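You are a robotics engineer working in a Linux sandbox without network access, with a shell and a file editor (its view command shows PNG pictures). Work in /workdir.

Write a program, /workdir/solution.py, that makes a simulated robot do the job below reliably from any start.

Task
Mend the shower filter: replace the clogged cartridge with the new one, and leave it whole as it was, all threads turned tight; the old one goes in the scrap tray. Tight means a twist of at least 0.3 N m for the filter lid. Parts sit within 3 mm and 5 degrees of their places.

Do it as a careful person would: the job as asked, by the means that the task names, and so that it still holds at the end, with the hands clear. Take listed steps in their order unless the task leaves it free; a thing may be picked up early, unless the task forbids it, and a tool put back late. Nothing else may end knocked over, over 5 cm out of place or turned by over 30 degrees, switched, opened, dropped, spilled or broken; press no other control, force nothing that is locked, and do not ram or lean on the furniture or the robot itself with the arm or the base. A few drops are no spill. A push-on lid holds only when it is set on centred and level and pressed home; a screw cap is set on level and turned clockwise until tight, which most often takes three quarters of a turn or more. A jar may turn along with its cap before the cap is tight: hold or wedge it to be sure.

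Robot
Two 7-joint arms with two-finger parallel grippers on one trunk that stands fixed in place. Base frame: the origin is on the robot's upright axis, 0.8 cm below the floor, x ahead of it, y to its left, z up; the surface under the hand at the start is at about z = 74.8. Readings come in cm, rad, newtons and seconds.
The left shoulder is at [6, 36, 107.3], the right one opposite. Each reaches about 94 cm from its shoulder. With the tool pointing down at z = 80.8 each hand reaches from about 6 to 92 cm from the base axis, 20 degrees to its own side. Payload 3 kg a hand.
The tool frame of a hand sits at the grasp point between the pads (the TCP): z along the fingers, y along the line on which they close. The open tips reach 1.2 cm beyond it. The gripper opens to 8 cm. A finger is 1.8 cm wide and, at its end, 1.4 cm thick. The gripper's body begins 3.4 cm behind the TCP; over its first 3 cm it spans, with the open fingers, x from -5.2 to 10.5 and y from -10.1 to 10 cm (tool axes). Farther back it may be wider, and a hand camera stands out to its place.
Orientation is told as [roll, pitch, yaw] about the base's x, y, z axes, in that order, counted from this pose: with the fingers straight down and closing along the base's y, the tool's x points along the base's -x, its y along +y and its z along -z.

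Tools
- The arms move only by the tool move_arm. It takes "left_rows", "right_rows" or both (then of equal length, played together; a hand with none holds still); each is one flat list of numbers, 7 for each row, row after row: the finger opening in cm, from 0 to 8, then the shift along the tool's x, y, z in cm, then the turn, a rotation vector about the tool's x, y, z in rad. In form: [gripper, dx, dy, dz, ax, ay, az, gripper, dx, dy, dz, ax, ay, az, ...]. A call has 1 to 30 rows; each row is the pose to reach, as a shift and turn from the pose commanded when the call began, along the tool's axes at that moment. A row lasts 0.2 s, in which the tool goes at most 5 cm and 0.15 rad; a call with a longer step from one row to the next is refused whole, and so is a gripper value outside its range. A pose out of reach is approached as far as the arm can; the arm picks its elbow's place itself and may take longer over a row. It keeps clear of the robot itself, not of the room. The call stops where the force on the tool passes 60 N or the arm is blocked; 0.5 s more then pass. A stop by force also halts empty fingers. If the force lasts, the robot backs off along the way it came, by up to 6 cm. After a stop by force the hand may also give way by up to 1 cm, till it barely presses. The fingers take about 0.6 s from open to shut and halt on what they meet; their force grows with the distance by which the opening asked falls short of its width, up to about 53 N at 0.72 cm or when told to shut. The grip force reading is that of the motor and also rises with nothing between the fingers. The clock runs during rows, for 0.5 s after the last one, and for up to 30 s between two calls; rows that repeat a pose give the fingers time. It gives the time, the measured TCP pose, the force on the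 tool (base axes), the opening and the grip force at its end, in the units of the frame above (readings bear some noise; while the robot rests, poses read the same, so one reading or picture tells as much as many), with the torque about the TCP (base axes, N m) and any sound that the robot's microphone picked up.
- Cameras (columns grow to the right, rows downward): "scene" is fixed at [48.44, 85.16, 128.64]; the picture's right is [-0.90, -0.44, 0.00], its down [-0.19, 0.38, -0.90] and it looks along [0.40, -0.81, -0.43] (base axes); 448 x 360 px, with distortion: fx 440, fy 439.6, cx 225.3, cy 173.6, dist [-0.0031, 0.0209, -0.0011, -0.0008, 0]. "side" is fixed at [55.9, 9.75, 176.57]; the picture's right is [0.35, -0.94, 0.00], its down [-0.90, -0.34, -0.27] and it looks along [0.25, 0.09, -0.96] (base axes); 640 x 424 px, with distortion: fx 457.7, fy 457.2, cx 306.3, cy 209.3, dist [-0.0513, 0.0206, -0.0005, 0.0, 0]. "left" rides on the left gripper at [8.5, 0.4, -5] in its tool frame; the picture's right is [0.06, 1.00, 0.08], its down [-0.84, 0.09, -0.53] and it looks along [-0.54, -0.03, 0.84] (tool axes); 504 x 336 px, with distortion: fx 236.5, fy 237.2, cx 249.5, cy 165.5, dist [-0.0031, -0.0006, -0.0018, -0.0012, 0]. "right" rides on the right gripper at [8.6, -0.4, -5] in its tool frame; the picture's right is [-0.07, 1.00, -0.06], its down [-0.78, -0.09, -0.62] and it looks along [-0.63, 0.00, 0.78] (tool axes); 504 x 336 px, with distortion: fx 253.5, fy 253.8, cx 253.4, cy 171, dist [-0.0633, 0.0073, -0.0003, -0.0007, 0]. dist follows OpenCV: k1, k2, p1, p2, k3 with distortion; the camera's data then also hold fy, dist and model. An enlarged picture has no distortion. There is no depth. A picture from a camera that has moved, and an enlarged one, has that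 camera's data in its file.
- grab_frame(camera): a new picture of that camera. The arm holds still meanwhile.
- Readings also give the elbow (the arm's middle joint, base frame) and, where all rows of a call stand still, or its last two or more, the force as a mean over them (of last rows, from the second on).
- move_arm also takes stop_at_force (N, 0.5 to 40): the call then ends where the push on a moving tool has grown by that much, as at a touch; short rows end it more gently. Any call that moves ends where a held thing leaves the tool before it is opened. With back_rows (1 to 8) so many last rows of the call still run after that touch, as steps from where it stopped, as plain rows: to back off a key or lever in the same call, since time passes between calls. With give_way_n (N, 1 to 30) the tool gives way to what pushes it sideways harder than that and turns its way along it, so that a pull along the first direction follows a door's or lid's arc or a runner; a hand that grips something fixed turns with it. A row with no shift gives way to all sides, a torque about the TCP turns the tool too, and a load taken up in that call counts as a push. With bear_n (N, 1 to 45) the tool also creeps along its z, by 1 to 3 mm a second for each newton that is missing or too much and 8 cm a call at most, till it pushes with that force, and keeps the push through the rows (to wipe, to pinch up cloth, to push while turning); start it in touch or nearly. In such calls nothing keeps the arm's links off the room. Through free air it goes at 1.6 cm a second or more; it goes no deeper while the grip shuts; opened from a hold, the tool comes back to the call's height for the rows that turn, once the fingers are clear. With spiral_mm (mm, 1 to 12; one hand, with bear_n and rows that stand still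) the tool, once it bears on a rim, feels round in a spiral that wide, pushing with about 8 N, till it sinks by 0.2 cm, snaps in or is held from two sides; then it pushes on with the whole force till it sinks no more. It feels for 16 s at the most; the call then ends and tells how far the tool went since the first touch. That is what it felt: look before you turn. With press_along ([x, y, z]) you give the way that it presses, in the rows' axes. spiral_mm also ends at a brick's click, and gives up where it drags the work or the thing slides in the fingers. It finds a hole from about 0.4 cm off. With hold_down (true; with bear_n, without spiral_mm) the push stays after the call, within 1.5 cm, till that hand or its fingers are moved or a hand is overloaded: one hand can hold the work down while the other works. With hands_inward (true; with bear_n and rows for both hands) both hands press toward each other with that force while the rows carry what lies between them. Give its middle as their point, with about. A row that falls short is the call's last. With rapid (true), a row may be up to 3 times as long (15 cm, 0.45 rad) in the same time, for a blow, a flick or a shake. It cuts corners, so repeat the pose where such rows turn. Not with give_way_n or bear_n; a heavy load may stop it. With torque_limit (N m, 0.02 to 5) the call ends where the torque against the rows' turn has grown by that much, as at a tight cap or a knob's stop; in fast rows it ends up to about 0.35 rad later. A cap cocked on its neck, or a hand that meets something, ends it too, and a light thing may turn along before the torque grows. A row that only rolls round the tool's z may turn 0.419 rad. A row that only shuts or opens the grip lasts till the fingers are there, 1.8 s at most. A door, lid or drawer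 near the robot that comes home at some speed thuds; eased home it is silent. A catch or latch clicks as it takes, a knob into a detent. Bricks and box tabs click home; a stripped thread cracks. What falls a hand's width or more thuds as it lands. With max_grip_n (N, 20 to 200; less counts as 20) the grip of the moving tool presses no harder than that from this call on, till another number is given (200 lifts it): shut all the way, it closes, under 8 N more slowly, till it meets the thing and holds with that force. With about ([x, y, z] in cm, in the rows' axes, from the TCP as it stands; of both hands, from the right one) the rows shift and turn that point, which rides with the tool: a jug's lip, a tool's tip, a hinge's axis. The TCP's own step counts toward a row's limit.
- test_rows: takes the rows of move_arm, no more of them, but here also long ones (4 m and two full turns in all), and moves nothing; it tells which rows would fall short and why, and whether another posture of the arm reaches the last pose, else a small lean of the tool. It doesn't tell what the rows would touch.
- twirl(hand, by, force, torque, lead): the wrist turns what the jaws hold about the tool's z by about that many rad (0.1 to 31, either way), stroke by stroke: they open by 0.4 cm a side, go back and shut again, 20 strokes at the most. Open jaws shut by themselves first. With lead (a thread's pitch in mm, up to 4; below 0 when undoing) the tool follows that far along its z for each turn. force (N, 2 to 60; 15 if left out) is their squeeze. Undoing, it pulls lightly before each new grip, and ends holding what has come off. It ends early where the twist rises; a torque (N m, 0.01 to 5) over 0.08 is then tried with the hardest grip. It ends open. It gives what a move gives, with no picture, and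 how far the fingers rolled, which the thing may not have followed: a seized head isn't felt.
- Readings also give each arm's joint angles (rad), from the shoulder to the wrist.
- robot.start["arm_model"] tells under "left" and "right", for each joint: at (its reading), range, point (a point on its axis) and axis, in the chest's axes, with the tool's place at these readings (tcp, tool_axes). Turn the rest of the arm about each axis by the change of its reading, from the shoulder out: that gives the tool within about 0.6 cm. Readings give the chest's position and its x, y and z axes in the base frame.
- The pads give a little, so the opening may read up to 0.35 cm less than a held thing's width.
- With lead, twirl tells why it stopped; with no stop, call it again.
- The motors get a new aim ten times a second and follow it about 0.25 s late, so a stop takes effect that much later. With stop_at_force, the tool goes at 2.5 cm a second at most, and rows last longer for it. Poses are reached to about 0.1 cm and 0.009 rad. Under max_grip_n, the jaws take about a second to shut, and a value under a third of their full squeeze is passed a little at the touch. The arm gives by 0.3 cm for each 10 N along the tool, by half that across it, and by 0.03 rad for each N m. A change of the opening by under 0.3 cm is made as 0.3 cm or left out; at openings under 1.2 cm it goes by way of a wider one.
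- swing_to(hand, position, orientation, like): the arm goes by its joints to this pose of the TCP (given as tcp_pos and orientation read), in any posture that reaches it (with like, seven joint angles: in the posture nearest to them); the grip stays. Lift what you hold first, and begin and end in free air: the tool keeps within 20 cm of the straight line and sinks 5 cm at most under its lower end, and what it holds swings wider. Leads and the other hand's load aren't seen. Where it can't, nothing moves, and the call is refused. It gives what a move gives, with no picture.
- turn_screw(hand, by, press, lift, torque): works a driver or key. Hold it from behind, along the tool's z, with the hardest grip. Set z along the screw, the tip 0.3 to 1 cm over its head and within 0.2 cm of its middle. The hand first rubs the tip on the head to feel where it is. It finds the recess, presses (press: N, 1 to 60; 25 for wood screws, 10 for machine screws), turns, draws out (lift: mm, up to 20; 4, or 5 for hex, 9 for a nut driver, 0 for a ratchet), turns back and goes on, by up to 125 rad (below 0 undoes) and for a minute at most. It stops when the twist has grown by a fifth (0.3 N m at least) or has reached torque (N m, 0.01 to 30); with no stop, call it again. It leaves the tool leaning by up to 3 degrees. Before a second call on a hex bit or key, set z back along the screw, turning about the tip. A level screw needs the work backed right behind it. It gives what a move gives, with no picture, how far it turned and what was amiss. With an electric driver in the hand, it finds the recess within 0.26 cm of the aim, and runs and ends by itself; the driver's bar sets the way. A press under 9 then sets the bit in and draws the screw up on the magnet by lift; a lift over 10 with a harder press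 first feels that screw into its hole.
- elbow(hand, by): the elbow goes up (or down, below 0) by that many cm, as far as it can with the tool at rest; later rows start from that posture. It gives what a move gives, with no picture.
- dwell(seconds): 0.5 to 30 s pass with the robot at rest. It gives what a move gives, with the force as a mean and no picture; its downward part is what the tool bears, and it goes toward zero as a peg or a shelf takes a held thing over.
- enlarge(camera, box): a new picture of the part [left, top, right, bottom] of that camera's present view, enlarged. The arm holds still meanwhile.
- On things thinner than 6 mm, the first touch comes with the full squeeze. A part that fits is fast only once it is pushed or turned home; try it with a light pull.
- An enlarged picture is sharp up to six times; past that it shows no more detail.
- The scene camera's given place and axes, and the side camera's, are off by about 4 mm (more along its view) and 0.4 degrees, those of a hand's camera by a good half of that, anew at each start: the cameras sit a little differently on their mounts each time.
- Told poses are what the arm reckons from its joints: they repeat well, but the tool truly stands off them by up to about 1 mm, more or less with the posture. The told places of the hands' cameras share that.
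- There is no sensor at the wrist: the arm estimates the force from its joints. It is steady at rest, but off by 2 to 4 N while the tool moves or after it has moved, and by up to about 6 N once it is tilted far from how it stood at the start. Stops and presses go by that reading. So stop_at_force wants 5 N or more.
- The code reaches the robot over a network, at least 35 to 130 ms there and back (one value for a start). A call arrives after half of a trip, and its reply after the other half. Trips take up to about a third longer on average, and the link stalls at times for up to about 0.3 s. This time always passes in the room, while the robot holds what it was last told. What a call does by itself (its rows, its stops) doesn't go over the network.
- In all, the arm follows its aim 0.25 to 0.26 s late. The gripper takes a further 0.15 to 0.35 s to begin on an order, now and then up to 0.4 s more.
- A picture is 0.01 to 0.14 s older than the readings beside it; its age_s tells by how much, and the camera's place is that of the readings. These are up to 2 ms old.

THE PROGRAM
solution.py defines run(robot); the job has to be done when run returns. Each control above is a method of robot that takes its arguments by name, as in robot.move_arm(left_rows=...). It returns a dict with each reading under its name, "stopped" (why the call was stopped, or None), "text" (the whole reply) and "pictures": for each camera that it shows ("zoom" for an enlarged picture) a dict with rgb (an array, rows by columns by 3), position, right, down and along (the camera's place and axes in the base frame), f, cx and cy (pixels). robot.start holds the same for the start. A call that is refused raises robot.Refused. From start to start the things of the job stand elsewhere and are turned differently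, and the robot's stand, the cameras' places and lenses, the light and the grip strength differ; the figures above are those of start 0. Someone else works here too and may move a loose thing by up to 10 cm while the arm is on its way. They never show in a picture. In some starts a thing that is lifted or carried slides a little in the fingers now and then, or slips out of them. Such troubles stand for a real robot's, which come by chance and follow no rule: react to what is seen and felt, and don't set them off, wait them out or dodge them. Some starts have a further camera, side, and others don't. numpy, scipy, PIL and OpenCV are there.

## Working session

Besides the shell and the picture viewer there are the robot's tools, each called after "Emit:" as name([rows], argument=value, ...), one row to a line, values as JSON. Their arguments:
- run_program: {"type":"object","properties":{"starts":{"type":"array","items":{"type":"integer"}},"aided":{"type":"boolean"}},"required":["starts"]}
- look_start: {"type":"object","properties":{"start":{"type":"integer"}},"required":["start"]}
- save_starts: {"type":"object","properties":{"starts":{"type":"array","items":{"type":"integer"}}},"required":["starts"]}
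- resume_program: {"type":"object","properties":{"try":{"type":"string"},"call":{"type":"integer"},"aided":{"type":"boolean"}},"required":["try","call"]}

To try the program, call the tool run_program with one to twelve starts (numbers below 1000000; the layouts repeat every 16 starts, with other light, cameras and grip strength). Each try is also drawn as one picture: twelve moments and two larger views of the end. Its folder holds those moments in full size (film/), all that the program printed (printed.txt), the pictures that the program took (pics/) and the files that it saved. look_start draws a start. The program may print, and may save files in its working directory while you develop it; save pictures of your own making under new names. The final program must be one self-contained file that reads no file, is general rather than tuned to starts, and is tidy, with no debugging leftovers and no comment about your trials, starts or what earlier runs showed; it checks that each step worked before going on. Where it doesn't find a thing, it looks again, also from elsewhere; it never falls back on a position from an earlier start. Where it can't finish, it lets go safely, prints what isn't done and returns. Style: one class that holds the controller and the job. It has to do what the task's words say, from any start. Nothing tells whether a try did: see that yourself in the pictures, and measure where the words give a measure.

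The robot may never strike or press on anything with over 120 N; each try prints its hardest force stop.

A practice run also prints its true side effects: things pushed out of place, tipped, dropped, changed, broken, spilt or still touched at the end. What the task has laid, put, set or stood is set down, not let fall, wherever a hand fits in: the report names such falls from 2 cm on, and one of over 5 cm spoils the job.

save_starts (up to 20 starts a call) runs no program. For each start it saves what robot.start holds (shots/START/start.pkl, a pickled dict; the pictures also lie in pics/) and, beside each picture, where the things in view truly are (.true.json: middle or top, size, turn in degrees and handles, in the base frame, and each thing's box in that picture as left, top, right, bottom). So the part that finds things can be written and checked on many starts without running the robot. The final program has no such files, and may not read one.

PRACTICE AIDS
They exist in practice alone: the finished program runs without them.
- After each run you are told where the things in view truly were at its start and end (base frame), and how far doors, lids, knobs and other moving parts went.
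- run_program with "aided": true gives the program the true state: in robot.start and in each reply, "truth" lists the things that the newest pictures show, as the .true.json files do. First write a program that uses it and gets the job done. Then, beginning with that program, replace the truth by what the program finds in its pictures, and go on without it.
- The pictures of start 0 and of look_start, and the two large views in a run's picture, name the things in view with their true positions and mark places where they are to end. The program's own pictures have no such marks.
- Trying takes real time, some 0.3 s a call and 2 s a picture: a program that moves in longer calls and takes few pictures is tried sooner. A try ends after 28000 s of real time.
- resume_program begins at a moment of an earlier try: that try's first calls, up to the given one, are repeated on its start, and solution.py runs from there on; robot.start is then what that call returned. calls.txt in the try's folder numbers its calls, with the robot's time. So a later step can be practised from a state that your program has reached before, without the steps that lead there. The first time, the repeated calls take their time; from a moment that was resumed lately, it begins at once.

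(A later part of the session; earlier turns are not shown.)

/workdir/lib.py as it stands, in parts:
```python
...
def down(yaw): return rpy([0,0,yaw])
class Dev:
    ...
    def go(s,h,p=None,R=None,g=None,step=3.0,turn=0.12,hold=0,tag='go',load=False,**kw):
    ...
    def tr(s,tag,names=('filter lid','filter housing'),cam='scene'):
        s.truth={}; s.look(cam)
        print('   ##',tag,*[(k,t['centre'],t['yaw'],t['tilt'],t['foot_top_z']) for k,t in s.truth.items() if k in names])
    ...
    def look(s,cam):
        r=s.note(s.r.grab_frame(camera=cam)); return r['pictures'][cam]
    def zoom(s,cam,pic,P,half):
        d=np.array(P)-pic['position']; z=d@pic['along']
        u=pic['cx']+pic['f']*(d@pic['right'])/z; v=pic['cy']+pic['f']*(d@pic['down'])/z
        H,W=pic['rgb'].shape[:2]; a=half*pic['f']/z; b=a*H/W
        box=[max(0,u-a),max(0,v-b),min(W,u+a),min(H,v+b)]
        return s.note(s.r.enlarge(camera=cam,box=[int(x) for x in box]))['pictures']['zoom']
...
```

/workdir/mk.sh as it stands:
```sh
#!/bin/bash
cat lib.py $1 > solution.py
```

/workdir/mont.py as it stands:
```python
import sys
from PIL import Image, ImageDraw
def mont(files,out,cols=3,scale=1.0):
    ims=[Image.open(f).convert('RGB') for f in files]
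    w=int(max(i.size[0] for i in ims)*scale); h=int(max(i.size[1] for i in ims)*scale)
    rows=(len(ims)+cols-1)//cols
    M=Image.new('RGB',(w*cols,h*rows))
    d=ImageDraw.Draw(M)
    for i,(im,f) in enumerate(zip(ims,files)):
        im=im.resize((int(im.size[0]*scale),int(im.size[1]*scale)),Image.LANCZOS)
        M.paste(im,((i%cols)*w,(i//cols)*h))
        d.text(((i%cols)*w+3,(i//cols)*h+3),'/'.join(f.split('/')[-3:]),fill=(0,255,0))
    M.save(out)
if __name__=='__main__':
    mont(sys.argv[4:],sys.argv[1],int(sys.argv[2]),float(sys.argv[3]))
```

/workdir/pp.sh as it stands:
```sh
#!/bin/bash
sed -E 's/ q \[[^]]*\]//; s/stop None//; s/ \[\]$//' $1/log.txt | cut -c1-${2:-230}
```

View /workdir/start0/pics/000_scene.png

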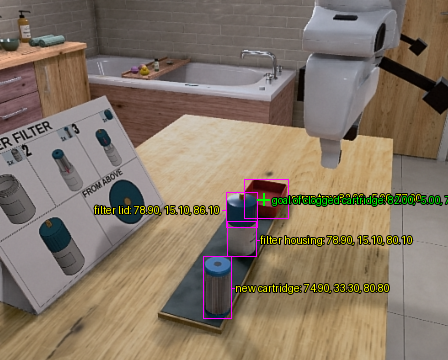

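```bash
cd /workdir && ls runs/016_start12 runs/016_start12/pics | head -80; ./pp.sh runs/016_start12 200 | head -90; cat e11.py e12.py e13.py
```

```text
runs/016_start12:
calls.txt
film
film.png
log.txt
pics
printed.txt
solution.py

runs/016_start12/pics:
000_left.json
000_left.png
000_right.json
000_right.png
000_scene.json
000_scene.png
000_side.json
000_side.png
013_scene.json
013_scene.png
019_left.json
019_left.png
020_zoom.json
020_zoom.png
024_scene.json
024_scene.png
025_left.json
025_left.png
031_right.json
031_right.png
035_scene.json
035_scene.png
036_right.json
036_right.png
037_scene.json
037_scene.png
038_zoom.json
038_zoom.png
039_side.json
039_side.png
040_zoom.json
040_zoom.png
042_scene.json
042_scene.png
044_scene.json
044_scene.png
046_scene.json
046_scene.png
048_scene.json
048_scene.png
050_scene.json
050_scene.png
052_scene.json
052_scene.png
054_scene.json
054_scene.png
056_scene.json
056_scene.png
058_scene.json
058_scene.png
060_scene.json
060_scene.png
062_scene.json
062_scene.png
064_scene.json
064_scene.png
066_scene.json
066_scene.png
069_scene.json
069_scene.png
071_scene.json
071_scene.png
073_scene.json
073_scene.png
075_scene.json
075_scene.png
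077_scene.json
077_scene.png
079_scene.json
079_scene.png
go t 2.2 right [51.93, -38.01, 105.01] [0.004, -0.002, -0.003] F [-1.6, -0.7, 1.1] M [0.17, -0.01, 0.03] open 8.02 0.0 
go t 5.2 left [79.64, 14.12, 94.67] [0.002, -0.098, -0.302] F [-0.9, -0.7, -0.6] M [0.15, -0.01, -0.09] open 8.02 0.0 
go t 9.2 left [79.75, 14.24, 86.02] [0.0, -0.099, -0.302] F [-0.2, -1.0, -1.1] M [0.27, -0.19, 0.18] open 8.02 0.0 
go t 10.8 left [79.75, 14.2, 86.02] [0.002, -0.099, -0.302] F [-0.4, -1.1, -1.4] M [0.24, -0.02, 0.17] open 6.04 40.1 
go t 11.6 left [79.67, 14.24, 86.48] [0.0, -0.097, -0.302] F [-0.7, -0.9, -4.7] M [0.32, 0.06, -0.03] open 6.04 40.2 
go t 14.6 left [65.09, -0.03, 86.85] [0.0, -0.1, -0.302] F [0.3, -0.9, -4.2] M [0.17, 0.11, 0.13] open 6.04 40.1 
go t 17.4 left [65.06, 0.0, 84.79] [0.0, -0.1, -0.302] F [1.0, 0.2, -3.5] M [0.04, 0.18, 0.12] open 6.04 40.3 stop stopped in row 12 (left hand): the force on the tool changed by as much as was asked;
go t 18.8 left [65.01, 0.07, 84.8] [0.0, -0.1, -0.302] F [1.0, 0.2, -1.0] M [-0.02, 0.1, 0.14] open 8.02 0.1 
go t 20.2 left [65.01, -0.07, 94.77] [0.0, -0.098, -0.302] F [-0.5, -1.2, -1.4] M [0.01, -0.05, -0.15] open 8.02 0.0 
   ## down ('filter lid', [65.0, 0.0, 84.6], -74.0, 0, [81.7, 87.5]) ('filter housing', [65.0, 0.0, 78.9], -74.0, 0, [74.8, 82.9])
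go t 22.3 left [64.98, 5.3, 94.13] [0.002, 0.417, 0.33] F [-0.9, 0.5, -2.8] M [0.01, -0.12, 0.02] open 8.02 0.0 
go t 24.3 left [65.06, 10.57, 93.49] [-0.009, 0.932, 0.937] F [-1.8, -0.5, -2.0] M [-0.21, -0.05, 0.15] open 8.02 0.0 
go t 26.3 left [65.0, 16.08, 92.79] [-0.009, 1.448, 1.564] F [-1.3, -0.2, -0.4] M [0.29, -0.21, 0.07] open 8.02 0.2 
go t 27.9 left [64.92, 11.99, 80.11] [0.021, 1.452, 1.59] F [-0.5, 0.4, -0.3] M [-0.07, -0.01, 0.01] open 8.02 0.0 
go t 33.2 left [65.02, 0.45, 80.0] [0.04, 1.45, 1.609] F [-0.5, -0.3, -0.2] M [0.1, 0.04, 0.03] open 8.02 0.0 
go t 35.3 left [65.02, 0.47, 80.02] [0.033, 1.452, 1.604] F [-0.3, -0.4, -0.2] M [0.08, 0.11, 0.04] open 5.66 39.5 
   ## held ('filter lid', [65.0, 0.0, 84.6], -74.0, 0, [81.7, 87.5]) ('filter housing', [65.0, 0.0, 78.9], -74.0, 0, [74.8, 82.9])
go t 37.1 right [56.34, -29.39, 101.6] [-0.005, -0.302, 0.374] F [-1.2, -2.3, -1.3] M [0.21, 0.06, 0.07] open 8.02 0.1 
go t 38.7 right [60.65, -20.56, 98.17] [0.004, -0.618, 0.745] F [0.6, -0.7, -0.6] M [0.14, 0.14, 0.05] open 8.02 0.1 
go t 40.1 right [65.04, -12.09, 94.84] [-0.009, -0.918, 1.131] F [0.4, -0.9, -1.2] M [0.3, 0.21, 0.06] open 8.02 0.1 
go t 41.3 right [62.24, -5.72, 89.41] [-0.007, -0.918, 1.126] F [1.4, -1.8, -0.7] M [0.29, 0.21, 0.18] open 8.02 0.1 
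go t 45.2 right [64.9, 0.09, 84.45] [-0.005, -0.918, 1.126] F [1.2, -2.4, -0.3] M [0.42, 0.19, 0.14] open 8.02 0.0 
go t 47.3 right [65.04, -0.03, 84.47] [-0.007, -0.918, 1.124] F [3.9, -1.4, 0.4] M [0.13, 0.12, -0.15] open 5.97 39.7 
   ## gripped ('filter lid', [64.9, 0.0, 84.6], -74.0, 0, [81.7, 87.5]) ('filter housing', [65.0, 0.0, 78.9], -74.0, 0, [74.8, 82.9])
swing t 49.1 right [65.07, -0.02, 84.48] [-0.007, -0.918, 1.262] F [5.4, -1.2, -0.5] M [0.29, 0.27, -0.25] open 5.97 40.4 
     holder t 49.1 left [64.97, 0.48, 79.99] [0.014, 1.452, 1.595] F [-4.8, 0.5, 1.4] M [0.37, 0.2, 0.44] open 5.66 39.4 
   ## open ('filter lid', [65.0, 0.0, 84.6], -66.0, 0, [81.7, 87.5]) ('filter housing', [65.0, 0.0, 78.9], -73.0, 0, [74.8, 82.9])
swing t 50.4 right [65.04, -0.01, 84.49] [-0.007, -0.918, 1.417] F [3.1, -2.6, 2.4] M [0.25, 0.16, -0.11] open 5.97 39.7 
     holder t 50.4 left [64.95, 0.47, 79.99] [0.018, 1.45, 1.595] F [-4.6, 0.5, 0.3] M [0.26, 0.22, 0.38] open 5.66 39.9 
   ## open ('filter lid', [65.0, 0.0, 84.6], -57.0, 0, [81.7, 87.5]) ('filter housing', [65.0, 0.0, 78.9], -73.0, 0, [74.8, 82.9])
swing t 51.6 right [65.02, -0.02, 84.5] [-0.005, -0.918, 1.571] F [3.6, -1.9, 0.4] M [0.47, 0.06, -0.12] open 5.97 39.9 
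     holder t 51.6 left [64.93, 0.46, 79.99] [0.021, 1.45, 1.593] F [-3.9, 0.2, 0.5] M [0.15, 0.13, 0.23] open 5.66 39.4 
   ## open ('filter lid', [65.0, 0.0, 84.6], -48.0, 0, [81.7, 87.5]) ('filter housing', [65.0, 0.0, 78.9], -73.0, 0, [74.8, 82.9])
swing t 52.9 right [65.04, -0.01, 84.52] [-0.003, -0.918, 1.724] F [2.7, -2.1, 3.7] M [0.26, 0.12, 0.0] open 5.97 40.3 
     holder t 52.9 left [64.96, 0.46, 79.99] [0.031, 1.45, 1.602] F [-3.0, -0.3, 0.0] M [0.04, 0.08, 0.1] open 5.66 39.6 
   ## open ('filter lid', [65.0, 0.0, 84.6], -39.0, 0, [81.7, 87.5]) ('filter housing', [65.0, 0.0, 78.9], -73.0, 0, [74.8, 82.9])
swing t 54.3 right [64.99, 0.02, 84.54] [-0.009, -0.918, 1.88] F [4.1, -0.5, 3.4] M [0.22, 0.24, -0.12] open 5.97 39.7 
     holder t 54.3 left [64.93, 0.46, 79.99] [0.01, 1.45, 1.581] F [-3.7, -0.4, 0.4] M [0.23, 0.0, 0.03] open 5.66 39.5 
   ## open ('filter lid', [64.9, 0.0, 84.6], -30.0, 0, [81.7, 87.5]) ('filter housing', [65.0, 0.0, 78.9], -74.0, 0, [74.8, 82.9])
swing t 55.6 right [65.0, 0.02, 84.55] [-0.005, -0.918, 2.021] F [2.2, -3.6, 2.3] M [0.34, 0.12, -0.09] open 5.97 39.8 
     holder t 55.6 left [64.93, 0.46, 79.99] [0.028, 1.45, 1.599] F [-3.5, -0.5, 0.6] M [0.18, 0.09, 0.07] open 5.66 39.7 
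   ## open ('filter lid', [65.0, 0.0, 84.6], -22.0, 0, [81.7, 87.5]) ('filter housing', [65.0, 0.0, 78.9], -73.0, 0, [74.8, 82.9])
swing t 56.7 right [64.99, 0.02, 84.55] [-0.007, -0.918, 1.93] F [2.6, -1.8, 2.1] M [0.21, 0.05, -0.16] open 5.97 39.8 
     holder t 56.7 left [64.93, 0.46, 79.99] [0.016, 1.45, 1.583] F [-3.0, 0.0, 0.4] M [0.14, -0.02, -0.12] open 5.66 40.4 
   ## close ('filter lid', [65.0, 0.0, 84.6], -28.0, 0, [81.7, 87.5]) ('filter housing', [65.0, 0.0, 78.9], -74.0, 0, [74.8, 82.9])
swing t 57.7 right [64.99, 0.02, 84.54] [-0.011, -0.918, 1.833] F [4.2, -1.7, 1.8] M [0.31, 0.01, -0.05] open 5.97 39.9 
     holder t 57.7 left [64.92, 0.46, 79.99] [0.0, 1.451, 1.568] F [-3.8, 0.3, 0.3] M [0.13, 0.0, -0.06] open 5.66 39.8 
   ## close ('filter lid', [64.9, 0.0, 84.6], -33.0, 0, [81.7, 87.5]) ('filter housing', [65.0, 0.0, 78.9], -74.0, 0, [74.8, 82.9])
swing t 59.0 right [65.01, 0.04, 84.53] [-0.007, -0.918, 1.723] F [5.1, -3.6, 1.7] M [0.27, 0.19, 0.1] open 5.97 39.6 
     holder t 59.0 left [64.93, 0.48, 79.99] [0.017, 1.452, 1.585] F [-4.3, 0.8, 1.0] M [0.06, 0.09, -0.05] open 5.66 39.2 
   ## close ('filter lid', [65.0, 0.0, 84.6], -39.0, 0, [81.7, 87.5]) ('filter housing', [65.0, 0.0, 78.9], -74.0, 0, [74.8, 82.9])
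swing t 60.1 right [65.01, 0.04, 84.52] [-0.009, -0.918, 1.63] F [3.3, -3.0, 1.0] M [0.37, 0.13, -0.03] open 5.97 40.1 
     holder t 60.1 left [64.93, 0.49, 79.99] [0.009, 1.451, 1.577] F [-4.0, 0.8, 0.2] M [0.13, 0.12, -0.01] open 5.66 40.1 
   ## close ('filter lid', [65.0, 0.0, 84.6], -45.0, 0, [81.7, 87.5]) ('filter housing', [65.0, 0.0, 78.9], -74.0, 0, [74.8, 82.9])
swing t 61.2 right [65.03, 0.02, 84.51] [-0.005, -0.92, 1.529] F [5.8, -3.5, 1.7] M [0.21, 0.06, 0.28] open 5.97 40.1 
     holder t 61.2 left [64.93, 0.48, 79.99] [0.021, 1.45, 1.587] F [-3.2, 0.4, 0.1] M [0.04, 0.03, -0.11] open 5.66 40.2 
   ## close ('filter lid', [65.0, 0.0, 84.6], -50.0, 0, [81.7, 87.5]) ('filter housing', [65.0, 0.0, 78.9], -74.0, 0, [74.8, 82.9])
swing t 62.2 right [65.01, 0.02, 84.5] [-0.005, -0.92, 1.431] F [6.7, -4.5, 2.8] M [0.26, 0.28, 0.46] open 5.97 40.5 
     holder t 62.2 left [64.92, 0.49, 79.99] [0.014, 1.45, 1.576] F [-3.0, 0.0, -0.1] M [0.05, 0.11, -0.23] open 5.66 39.5 
   ## close ('filter lid', [64.9, 0.0, 84.6], -56.0, 0, [81.7, 87.5]) ('filter housing', [65.0, 0.0, 78.9], -74.0, 0, [74.8, 82.9])
swing t 66.9 right [64.96, 0.04, 84.46] [-0.005, -0.918, 1.087] F [2.5, -0.2, -0.1] M [0.16, 0.28, -0.02] open 5.97 39.7 stop stopped in row 21 (right hand): the torque grew by the amount asked; the c
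     holder t 66.9 left [64.82, 0.47, 80.02] [0.014, 1.452, 1.554] F [-1.7, -0.5, 1.8] M [0.2, 0.12, -0.18] open 5.66 40.2 stop stopped in row 21 (right hand): the torque grew by the amount asked; the
   ## limit ('filter lid', [64.9, 0.0, 84.6], -75.0, 0, [81.7, 87.5]) ('filter housing', [64.9, 0.0, 78.9], -75.0, 0, [74.8, 82.9])
go t 68.2 right [64.99, 0.03, 84.46] [-0.005, -0.92, 1.086] F [1.4, 0.0, -1.4] M [0.04, 0.19, -0.17] open 5.97 39.3 
swing t 69.6 right [64.95, 0.04, 84.46] [-0.005, -0.918, 1.065] F [2.0, -2.5, 1.1] M [0.12, 0.27, 0.3] open 5.97 39.6 
     holder t 69.6 left [64.82, 0.48, 80.02] [0.014, 1.452, 1.54] F [-1.8, -0.6, 0.4] M [0.2, 0.13, -0.04] open 5.66 39.7 
   ## more ('filter lid', [64.8, 0.0, 84.6], -76.0, 0, [81.7, 87.5]) ('filter housing', [64.8, 0.0, 78.9], -76.0, 0, [74.8, 82.9])
swing t 71.9 right [64.93, 0.04, 84.46] [-0.004, -0.918, 1.04] F [-1.0, -2.7, -0.3] M [0.4, 0.1, 0.76] open 5.97 39.5 
     holder t 71.9 left [64.8, 0.48, 80.02] [0.023, 1.452, 1.527] F [-0.7, -0.1, -0.3] M [-0.02, 0.18, -0.82] open 5.66 39.6 
   ## more ('filter lid', [64.8, 0.0, 84.6], -77.0, 0, [81.7, 87.5]) ('filter housing', [64.8, 0.0, 78.9], -77.0, 0, [74.8, 82.9])
swing t 73.4 right [64.95, 0.08, 84.46] [-0.002, -0.914, 1.0] F [0.0, -3.5, 3.7] M [0.36, 0.48, 1.33] open 5.93 38.7 
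     holder t 73.4 left [64.77, 0.45, 80.02] [0.009, 1.452, 1.511] F [-0.9, 0.2, -0.2] M [0.13, 0.14, -1.12] open 5.66 39.1 
   ## more ('filter lid', [64.8, 0.0, 84.6], -78.0, 0, [81.7, 87.5]) ('filter housing', [64.8, 0.0, 78.9], -77.0, 0, [74.8, 82.9])
swing t 74.9 right [64.96, 0.02, 84.47] [0.002, -0.919, 0.969] F [-0.6, -1.8, 2.7] M [0.23, 0.41, 1.51] open 5.93 38.3 
     holder t 74.9 left [64.79, 0.46, 80.03] [-0.023, 1.454, 1.473] F [0.0, -0.7, 0.1] M [0.03, -0.01, -1.38] open 5.66 40.3 
   ## more ('filter lid', [64.8, -0.1, 84.6], -79.0, 0, [81.7, 87.5]) ('filter housing', [64.8, 0.0, 78.9], -79.0, 0, [74.8, 82.9])
swing t 76.4 right [64.94, 0.01, 84.46] [0.002, -0.915, 0.928] F [1.6, -3.8, -0.3] M [0.4, 0.31, 1.4] open 5.93 38.0 
     holder t 76.4 left [64.77, 0.55, 80.02] [-0.009, 1.455, 1.487] F [-0.8, 2.2, -0.1] M [-0.15, -0.05, -1.3] open 5.7 40.1 
   ## more ('filter lid', [64.8, 0.0, 84.6], -81.0, 0, [81.7, 87.5]) ('filter housing', [64.8, 0.0, 78.9], -81.0, 0, [74.8, 82.9])
swing t 78.0 right [64.88, 0.01, 84.46] [0.0, -0.916, 0.904] F [2.3, -3.2, 1.0] M [0.25, 0.27, 1.96] open 5.93 39.0 
     holder t 78.0 left [64.73, 0.55, 80.01] [-0.004, 1.456, 1.475] F [-0.4, 2.2, -0.4] M [-0.29, -0.23, -1.84] open 5.7 40.1 
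   ## more ('filter lid', [64.7, -0.1, 84.6], -83.0, 0, [81.7, 87.5]) ('filter housing', [64.7, 0.0, 78.9], -82.0, 0, [74.8, 82.9])
swing t 79.5 right [64.84, -0.01, 84.45] [-0.002, -0.915, 0.869] F [-0.3, -3.1, 2.6] M [0.25, 0.56, 2.14] open 5.97 39.2 
     holder t 79.5 left [64.72, 0.58, 80.01] [-0.017, 1.457, 1.458] F [-0.4, 2.4, 0.7] M [-0.31, -0.07, -2.02] open 5.7 39.8 
   ## more ('filter lid', [64.7, 0.0, 84.6], -83.0, 0, [81.7, 87.5]) ('filter housing', [64.7, 0.0, 78.9], -83.0, 0, [74.8, 82.9])
swing t 81.1 right [64.83, -0.02, 84.44] [0.0, -0.911, 0.833] F [3.2, -5.2, 1.7] M [0.39, 0.7, 2.31] open 5.97 40.3 
     holder t 81.1 left [64.7, 0.58, 80.02] [-0.032, 1.457, 1.442] F [-0.3, 2.3, 0.0] M [-0.14, -0.24, -1.96] open 5.7 40.1 
   ## more ('filter lid', [64.7, 0.0, 84.6], -83.0, 0, [81.7, 87.5]) ('filter housing', [64.7, 0.0, 78.9], -83.0, 0, [74.8, 82.9])
def tilt(yaw,a): return down(yaw)@Rot.from_rotvec([0,-a,0]).as_matrix()
def run(robot):
    d=Dev(robot); d.show=lambda *a,**k:None
    T0={k:dict(v) for k,v in d.truth.items()}
    def inhand(h,name,tag):
        r=d.last; p,R=d.pose(h)
        t=[x for x in r.get('truth',[]) if x['name']==name and 'centre' in x]
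        ex=[l for l in r['text'].split('\n') if not l.startswith(('left_','right_','chest','t:')) and 'joints allow' not in l]
        if t: t=t[0]; print(tag,r['t'],name,np.round(np.array(t['centre'])-p,1),'tilt',t['tilt'],'foot',t['foot_top_z'][0],'open',r[h+'_opening'],r[h+'_finger_force'],r['stopped'],ex)
        else: print(tag,r['t'],name,'unseen','open',r[h+'_opening'],r['stopped'],ex)
        return r[h+'_opening']>2
    for name,below in(('filter lid',2.7),('new cartridge',0.8)):
        t=T0[name]; c=np.array(t['centre'][:2]); top=t['foot_top_z'][1]
        h='left' if c[1]>0 else 'right'; s=1 if h=='left' else -1
        o='right' if s>0 else 'left'
        d.go(o,[55,-s*36,108],down(0))
        v=c-[6,36*s]; R=tilt(np.arctan2(v[1],v[0]),np.clip((np.linalg.norm(v)-76)/25,0,0.45))
        for rep in range(2):
            d.go(h,[*c,top+8],R,g=8); d.look(h); 
            c=np.array(d.truth[name]['centre'][:2]); d.go(h,[*c,top+4],R)
            d.go(h,[*c,top-below],step=1.5,stop_at_force=8); d.look(h)
            inhand(h,name,'around')
            c2=np.array(d.truth[name]['centre'][:2])
            if np.linalg.norm(c2-c)>0.7:
                print('MOVED',c,c2); c=c2; d.go(h,d.cmd[h][0]+[0,0,8]); d.go(h,[*c,top+4],R); d.go(h,[*c,top-below],step=1.5,stop_at_force=8)
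            d.go(h,g=0,hold=2,max_grip_n=200); inhand(h,name,'grip')
            z=top-below; w=np.array([66,c[1]])
            ok=True
            for P in([*c,z+1.5],[*w,z+1.5],[*w,z+8],[*w,z+17],[*w,z+17],[*(w+[0,s*8]),z+17],[*w,z+1.5],[*c,z+1.5]):
                d.go(h,P,step=2,hold=3); ok=inhand(h,name,'carry %.0f %.0f %.0f'%(P[0],P[1],P[2]-z))
                if not ok: break
            if not ok:
                d.look('scene'); d.look(h); d.tell(); d.go(h,[60,s*25,105],down(0),g=8); d.look('scene'); d.look(h); d.tell(); break
            d.go(h,[*c,z-1],step=0.3,stop_at_force=7); d.go(h,g=8,hold=1); inhand(h,name,'down')
            d.go(h,d.cmd[h][0]+[0,0,9])
def tilt(yaw,a): return down(yaw)@Rot.from_rotvec([0,-a,0]).as_matrix()
def run(robot):
    d=Dev(robot); d.show=lambda *a,**k:None
    T0={k:dict(v) for k,v in d.truth.items()}
    def inhand(h,name,tag):
        r=d.last; p,R=d.pose(h)
        t=[x for x in r.get('truth',[]) if x['name']==name and 'centre' in x]
        ex=[l for l in r['text'].split('\n') if not l.startswith(('left_','right_','chest','t:')) and 'joints allow' not in l]
        if t: t=t[0]; print(tag,r['t'],name,np.round(np.array(t['centre'])-p,1),'tilt',t['tilt'],'foot',t['foot_top_z'][0],'open',r[h+'_opening'],r[h+'_finger_force'],r['stopped'],ex)
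        else: print(tag,r['t'],name,'unseen','open',r[h+'_opening'],r['stopped'],ex)
        return r[h+'_opening']>2
    for name,below in(('new cartridge',3.0),('filter lid',3.1)):
        t=T0[name]; c=np.array(t['centre'][:2]); top=t['foot_top_z'][1]
        h='left' if c[1]>0 else 'right'; s=1 if h=='left' else -1
        o='right' if s>0 else 'left'
        d.go(o,[55,-s*36,108],down(0))
        v=c-[6,36*s]; R=tilt(np.arctan2(v[1],v[0]),np.clip((np.linalg.norm(v)-76)/25,0,0.45))
        for rep in range(3):
            d.go(h,[*c,top+8],R,g=8); d.look(h); 
            c=np.array(d.truth[name]['centre'][:2]); d.go(h,[*c,top+4],R)
            d.go(h,[*c,top-below],step=1.5,stop_at_force=8); d.look(h)
            inhand(h,name,'around')
            c2=np.array(d.truth[name]['centre'][:2])
            if np.linalg.norm(c2-c)>0.7:
                print('MOVED',c,c2); c=c2; d.go(h,d.cmd[h][0]+[0,0,8]); d.go(h,[*c,top+4],R); d.go(h,[*c,top-below],step=1.5,stop_at_force=8)
            d.go(h,g=0,hold=2,max_grip_n=200); inhand(h,name,'grip')
            z=top-below; w=np.array([66,c[1]])
            ok=True
            for P in([*c,z+0.6],[*c,z+5],[*w,z+5],[*w,z+8],[*w,z+17],[*w,z+17],[*(w+[0,s*8]),z+17],[*w,z+5],[*c,z+5]):
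                d.go(h,P,step=2,hold=3); ok=inhand(h,name,'carry %.0f %.0f %.0f'%(P[0],P[1],P[2]-z))
                if not ok: break
            if not ok:
                d.look('scene'); d.look(h); d.tell(); d.go(h,[60,s*25,105],down(0),g=8); d.look('scene'); d.look(h); d.tell(); break
            d.go(h,[*c,z-1],step=0.3,stop_at_force=7); d.go(h,g=8,hold=1); inhand(h,name,'down')
            d.go(h,d.cmd[h][0]+[0,0,9])
def flat(s,a,head=None):
    psi=-s*np.pi/2 if head is None else head
    z=np.array([np.cos(psi)*np.sin(a),np.sin(psi)*np.sin(a),-np.cos(a)])
    x=np.array([np.cos(psi)*np.cos(a),np.sin(psi)*np.cos(a),np.sin(a)])
    return np.column_stack([x,np.cross(z,x),z])
def run(robot):
    d=Dev(robot); T=74.8
    for h,s in(('left',1),('right',-1)):
        d.go(h,[62,s*28,102],down(0))
        d.go(h,[65,s*14,98],Rot.from_euler('x',-s*np.radians(80)).as_matrix()@down(0))
        d.go(h,R=flat(s,np.radians(80)))
    for h,s in(('left',1),('right',-1)):
        for a in(90,80,70):
            d.go(h,[65,s*6,T+10],flat(s,np.radians(a)))
            d.go(h,[65,s*6,T+1],step=0.25,stop_at_force=6,tag='TOUCH%d'%a)
            print(d.last[h+'_elbow'])
            d.go(h,d.cmd[h][0]+[0,0,4])
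    d.go('left',[65,6,T+6],flat(1,np.radians(85))); d.go('right',[65,-6,T+9],flat(-1,np.radians(85)))
    for cam in('scene','side','left','right'):
        p=d.look(cam)
        if cam in('scene','side'): d.zoom(cam,p,[65,0,T+9],28)
    for y in (4,2,1,0.3):
        d.go('left',[65,y,T+6],stop_at_force=6,step=0.5); d.go('right',[65,-y,T+9],stop_at_force=6,step=0.5)
    for cam in('scene','side'):
        p=d.look(cam); d.zoom(cam,p,[65,0,T+9],20)
    for k in(10,20,30,0,-10,-20,-30):
        d.go('right',[65,-0.3,T+9],flat(-1,np.radians(85),np.radians(90+k)),turn=0.05,stop_at_force=6,tag='swing%d'%k)
```

```bash
cd /workdir && cat > e15.py <<'EOF'
def att(yaw,a=0): return down(yaw)@Rot.from_rotvec([0,-a,0]).as_matrix()
def path(d,h,p,A,B,n=3,**kw):
    p0=d.cmd[h][0].copy()
    for k in range(1,n+1):
        f=k/n; d.go(h,p0+(np.array(p)-p0)*f,att(A[0]+(B[0]-A[0])*f,A[1]+(B[1]-A[1])*f),**kw)
def run(robot):
    d=Dev(robot); T=74.8; H=np.pi/2
    c=np.array([79.7,14.2]); top=88.7
    h='left'; R=att(-0.3,0.1)
    d.go('right',[58,-30,105],down(0))
    n=np.array([77.1,31.0]); tn=85.6
    d.go(h,[*n,tn+8],down(0)); d.look(h); d.go(h,[*n,tn-1.5],step=1.5,stop_at_force=8); d.look(h); d.go(h,g=0,hold=2,max_grip_n=200); d.look(h)
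    d.go(h,[*n,tn+10]); d.look(h); path(d,h,[66,20,100],(0,0),(H,-1.5))
    p=d.look('right'); d.zoom('right',p,[66,14,99],7)
    path(d,h,[*n,tn+8],(H,-1.5),(0,0)); d.go(h,[*n,tn-3],step=0.5,stop_at_force=7); d.go(h,g=8,hold=1); d.go(h,[*n,tn+10])
    d.go(h,[*c,top+6],R); p=d.look(h); d.go(h,[*c,top-2.7],step=1.5,stop_at_force=8); d.go(h,g=0,hold=2,max_grip_n=200); d.look(h)
    d.go(h,[*c,top-2.0]); d.go(h,[*c,top-2.0],att(-1.3,0.1)); d.go(h,[*c,top-5],step=0.25,stop_at_force=6); d.go(h,g=8,hold=1); d.go(h,[*c,T+25])
    d.go(h,[62,20,T+22],down(0)); p=d.look(h); d.zoom(h,p,[*c,T+7],12)
    d.tr('down')
EOF
./mk.sh e15.py
```

```text
(no output)
```

Emit:
run_program(starts=[12], aided=true)

```text
start 12: the program crashed; ended at 18 s after 14 calls; force stops 0; side effects: filter new is still touched; picture: runs/017_start12/film.png
truly, at the start (base frame, cm): new cartridge middle [77.1, 31.0, 80.8], turned 141.0 degrees; filter lid middle [79.7, 14.2, 85.8], turned -74.0 degrees; scrap tray top [83.2, -5.8, 76.4], turned 100.0 degrees; filter housing middle [79.7, 14.2, 80.1], turned -74.0 degrees
truly, at the end (base frame, cm): new cartridge middle [66.1, 16.9, 99.7], turned -175.0 degrees; filter lid middle [79.7, 14.2, 85.8], turned -74.0 degrees; scrap tray top [83.2, -5.8, 76.4], turned 100.0 degrees; filter housing middle [79.7, 14.2, 80.1], turned -74.0 degrees; shower filter kit board middle [82.0, 11.6, 75.5], turned -85.0 degrees; scrap tray middle [83.2, -5.8, 77.5], turned 100.0 degrees
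Traceback (most recent call last):
  File "solution.py", line 84, in run
    p=d.look('right'); d.zoom('right',p,[66,14,99],7)
                       ~~~~~~^^^^^^^^^^^^^^^^^^^^^^^^
  File "solution.py", line 68, in zoom
    return s.note(s.r.enlarge(camera=cam,box=[int(x) for x in box]))['pictures']['zoom']
                  ~~~~~~~~~~~^^^^^^^^^^^^^^^^^^^^^^^^^^^^^^^^^^^^^^
Refused: 630 is not a number from 0 to 504
```

```bash
cd /workdir && sed -i "s/p=d.look('right'); d.zoom('right',p,\[66,14,99\],7)/d.go('right',[66,-8,98],att(H,0.3)); p=d.look('right'); d.zoom('right',p,[66,12,99.5],7); d.go('right',[58,-30,105],down(0))/" e15.py && sed -i "s/box=\[max(0,u-a),max(0,v-b),min(W,u+a),min(H,v+b)\]/u=np.clip(u,a,W-a); v=np.clip(v,b,H-b); box=[max(0,u-a),max(0,v-b),min(W,u+a),min(H,v+b)]/" lib.py && sed -i "s/att(H,0.3))/att(H,0.8))/" e15.py && ./mk.sh e15.py
```

```text
(no output)
```

Emit:
run_program(starts=[12], aided=true)

```text
start 12: the program ran to its end; ended at 60 s after 36 calls; force stops 0; side effects: none; picture: runs/018_start12/film.png
truly, at the start (base frame, cm): new cartridge middle [77.1, 31.0, 80.8], turned 141.0 degrees; filter lid middle [79.7, 14.2, 85.8], turned -74.0 degrees; scrap tray top [83.2, -5.8, 76.4], turned 100.0 degrees; filter housing middle [79.7, 14.2, 80.1], turned -74.0 degrees
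truly, at the end (base frame, cm): new cartridge middle [77.1, 31.1, 80.8], turned 142.0 degrees; filter lid middle [79.9, 14.4, 85.8], turned -131.0 degrees; scrap tray top [83.2, -5.8, 76.4], turned 100.0 degrees; filter housing middle [79.9, 14.4, 80.1], turned -131.0 degrees; shower filter kit board middle [82.0, 11.6, 75.5], turned -85.0 degrees; scrap tray middle [83.2, -5.8, 77.5], turned 100.0 degrees
```

```bash
cd /workdir && ls runs/018_start12/pics/*.png; python3 mont.py v/a.png 3 1.0 $(ls runs/018_start12/pics/*.png | grep -v 000_ | grep -v scene)
```

```text
runs/018_start12/pics/000_left.png
runs/018_start12/pics/000_right.png
runs/018_start12/pics/000_scene.png
runs/018_start12/pics/000_side.png
runs/018_start12/pics/003_left.png
runs/018_start12/pics/006_left.png
runs/018_start12/pics/008_left.png
runs/018_start12/pics/010_left.png
runs/018_start12/pics/017_right.png
runs/018_start12/pics/018_zoom.png
runs/018_start12/pics/030_left.png
runs/018_start12/pics/034_left.png
runs/018_start12/pics/043_left.png
runs/018_start12/pics/044_zoom.png
runs/018_start12/pics/045_scene.png
```

View /workdir/v/a.png

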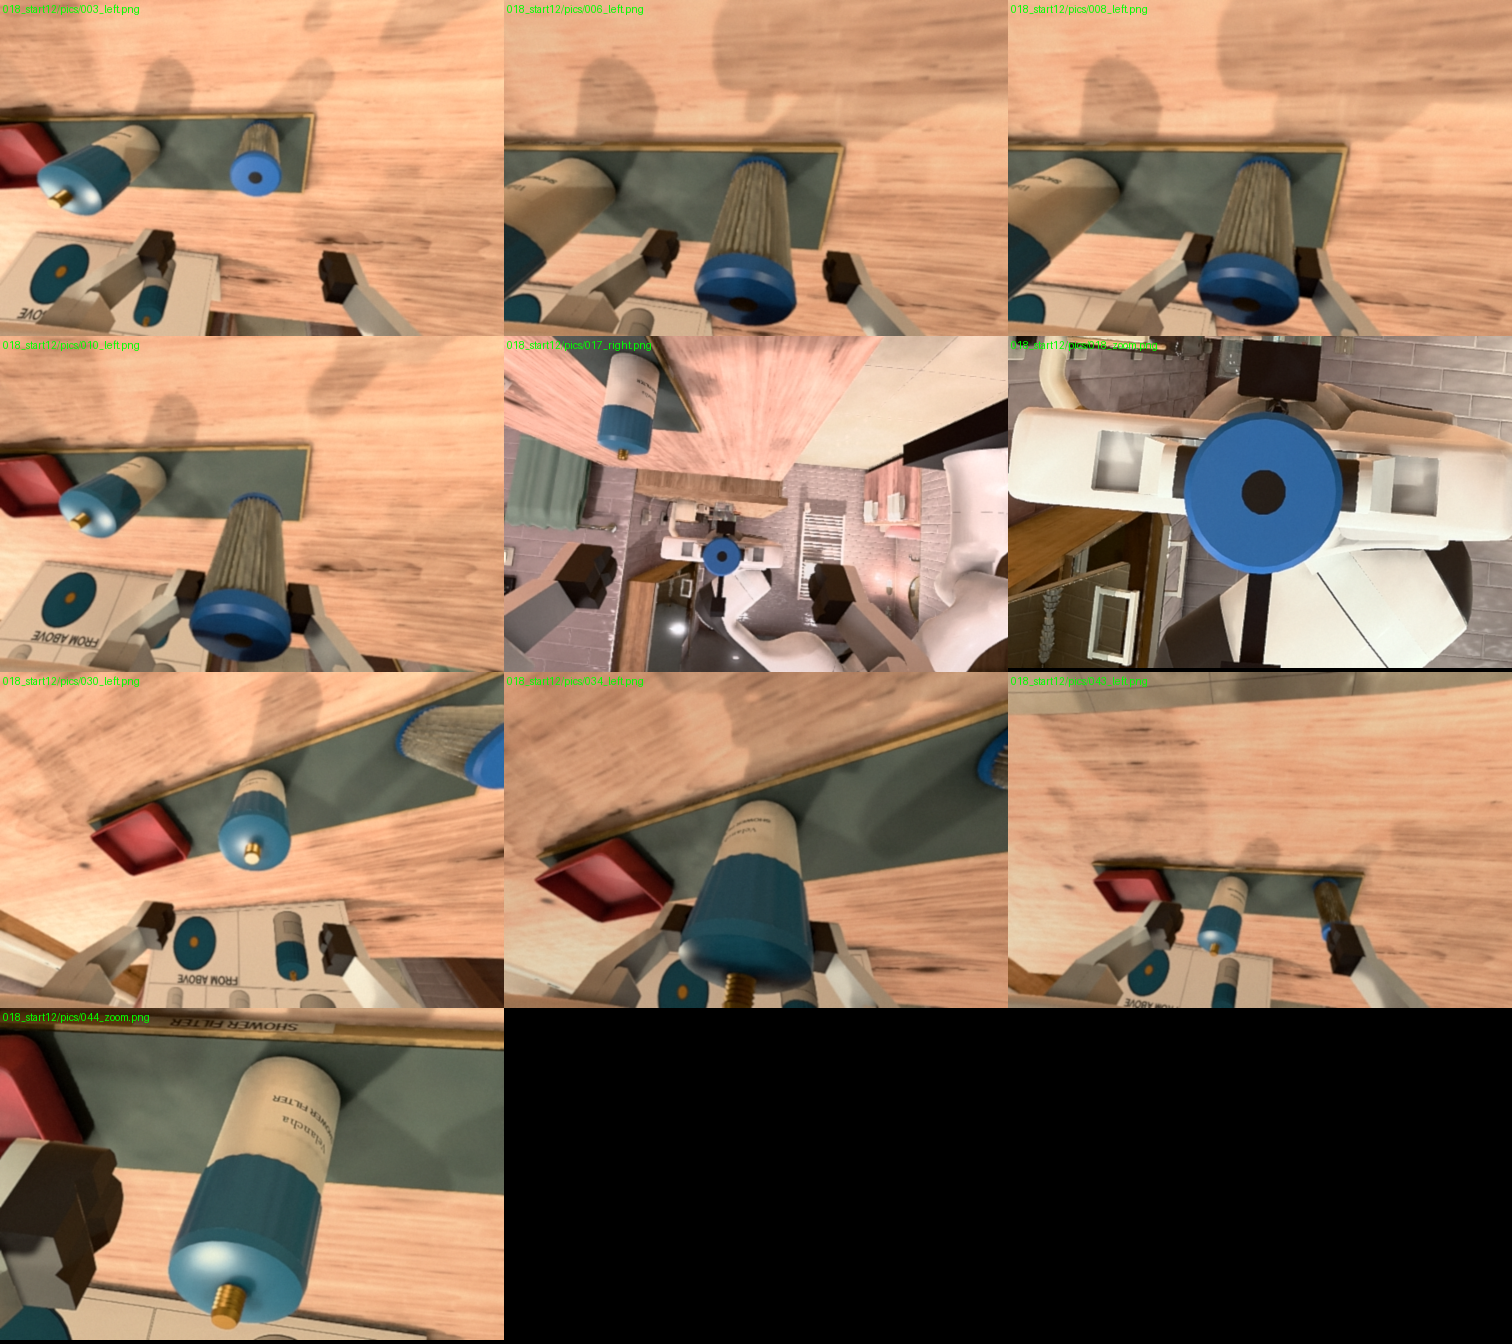

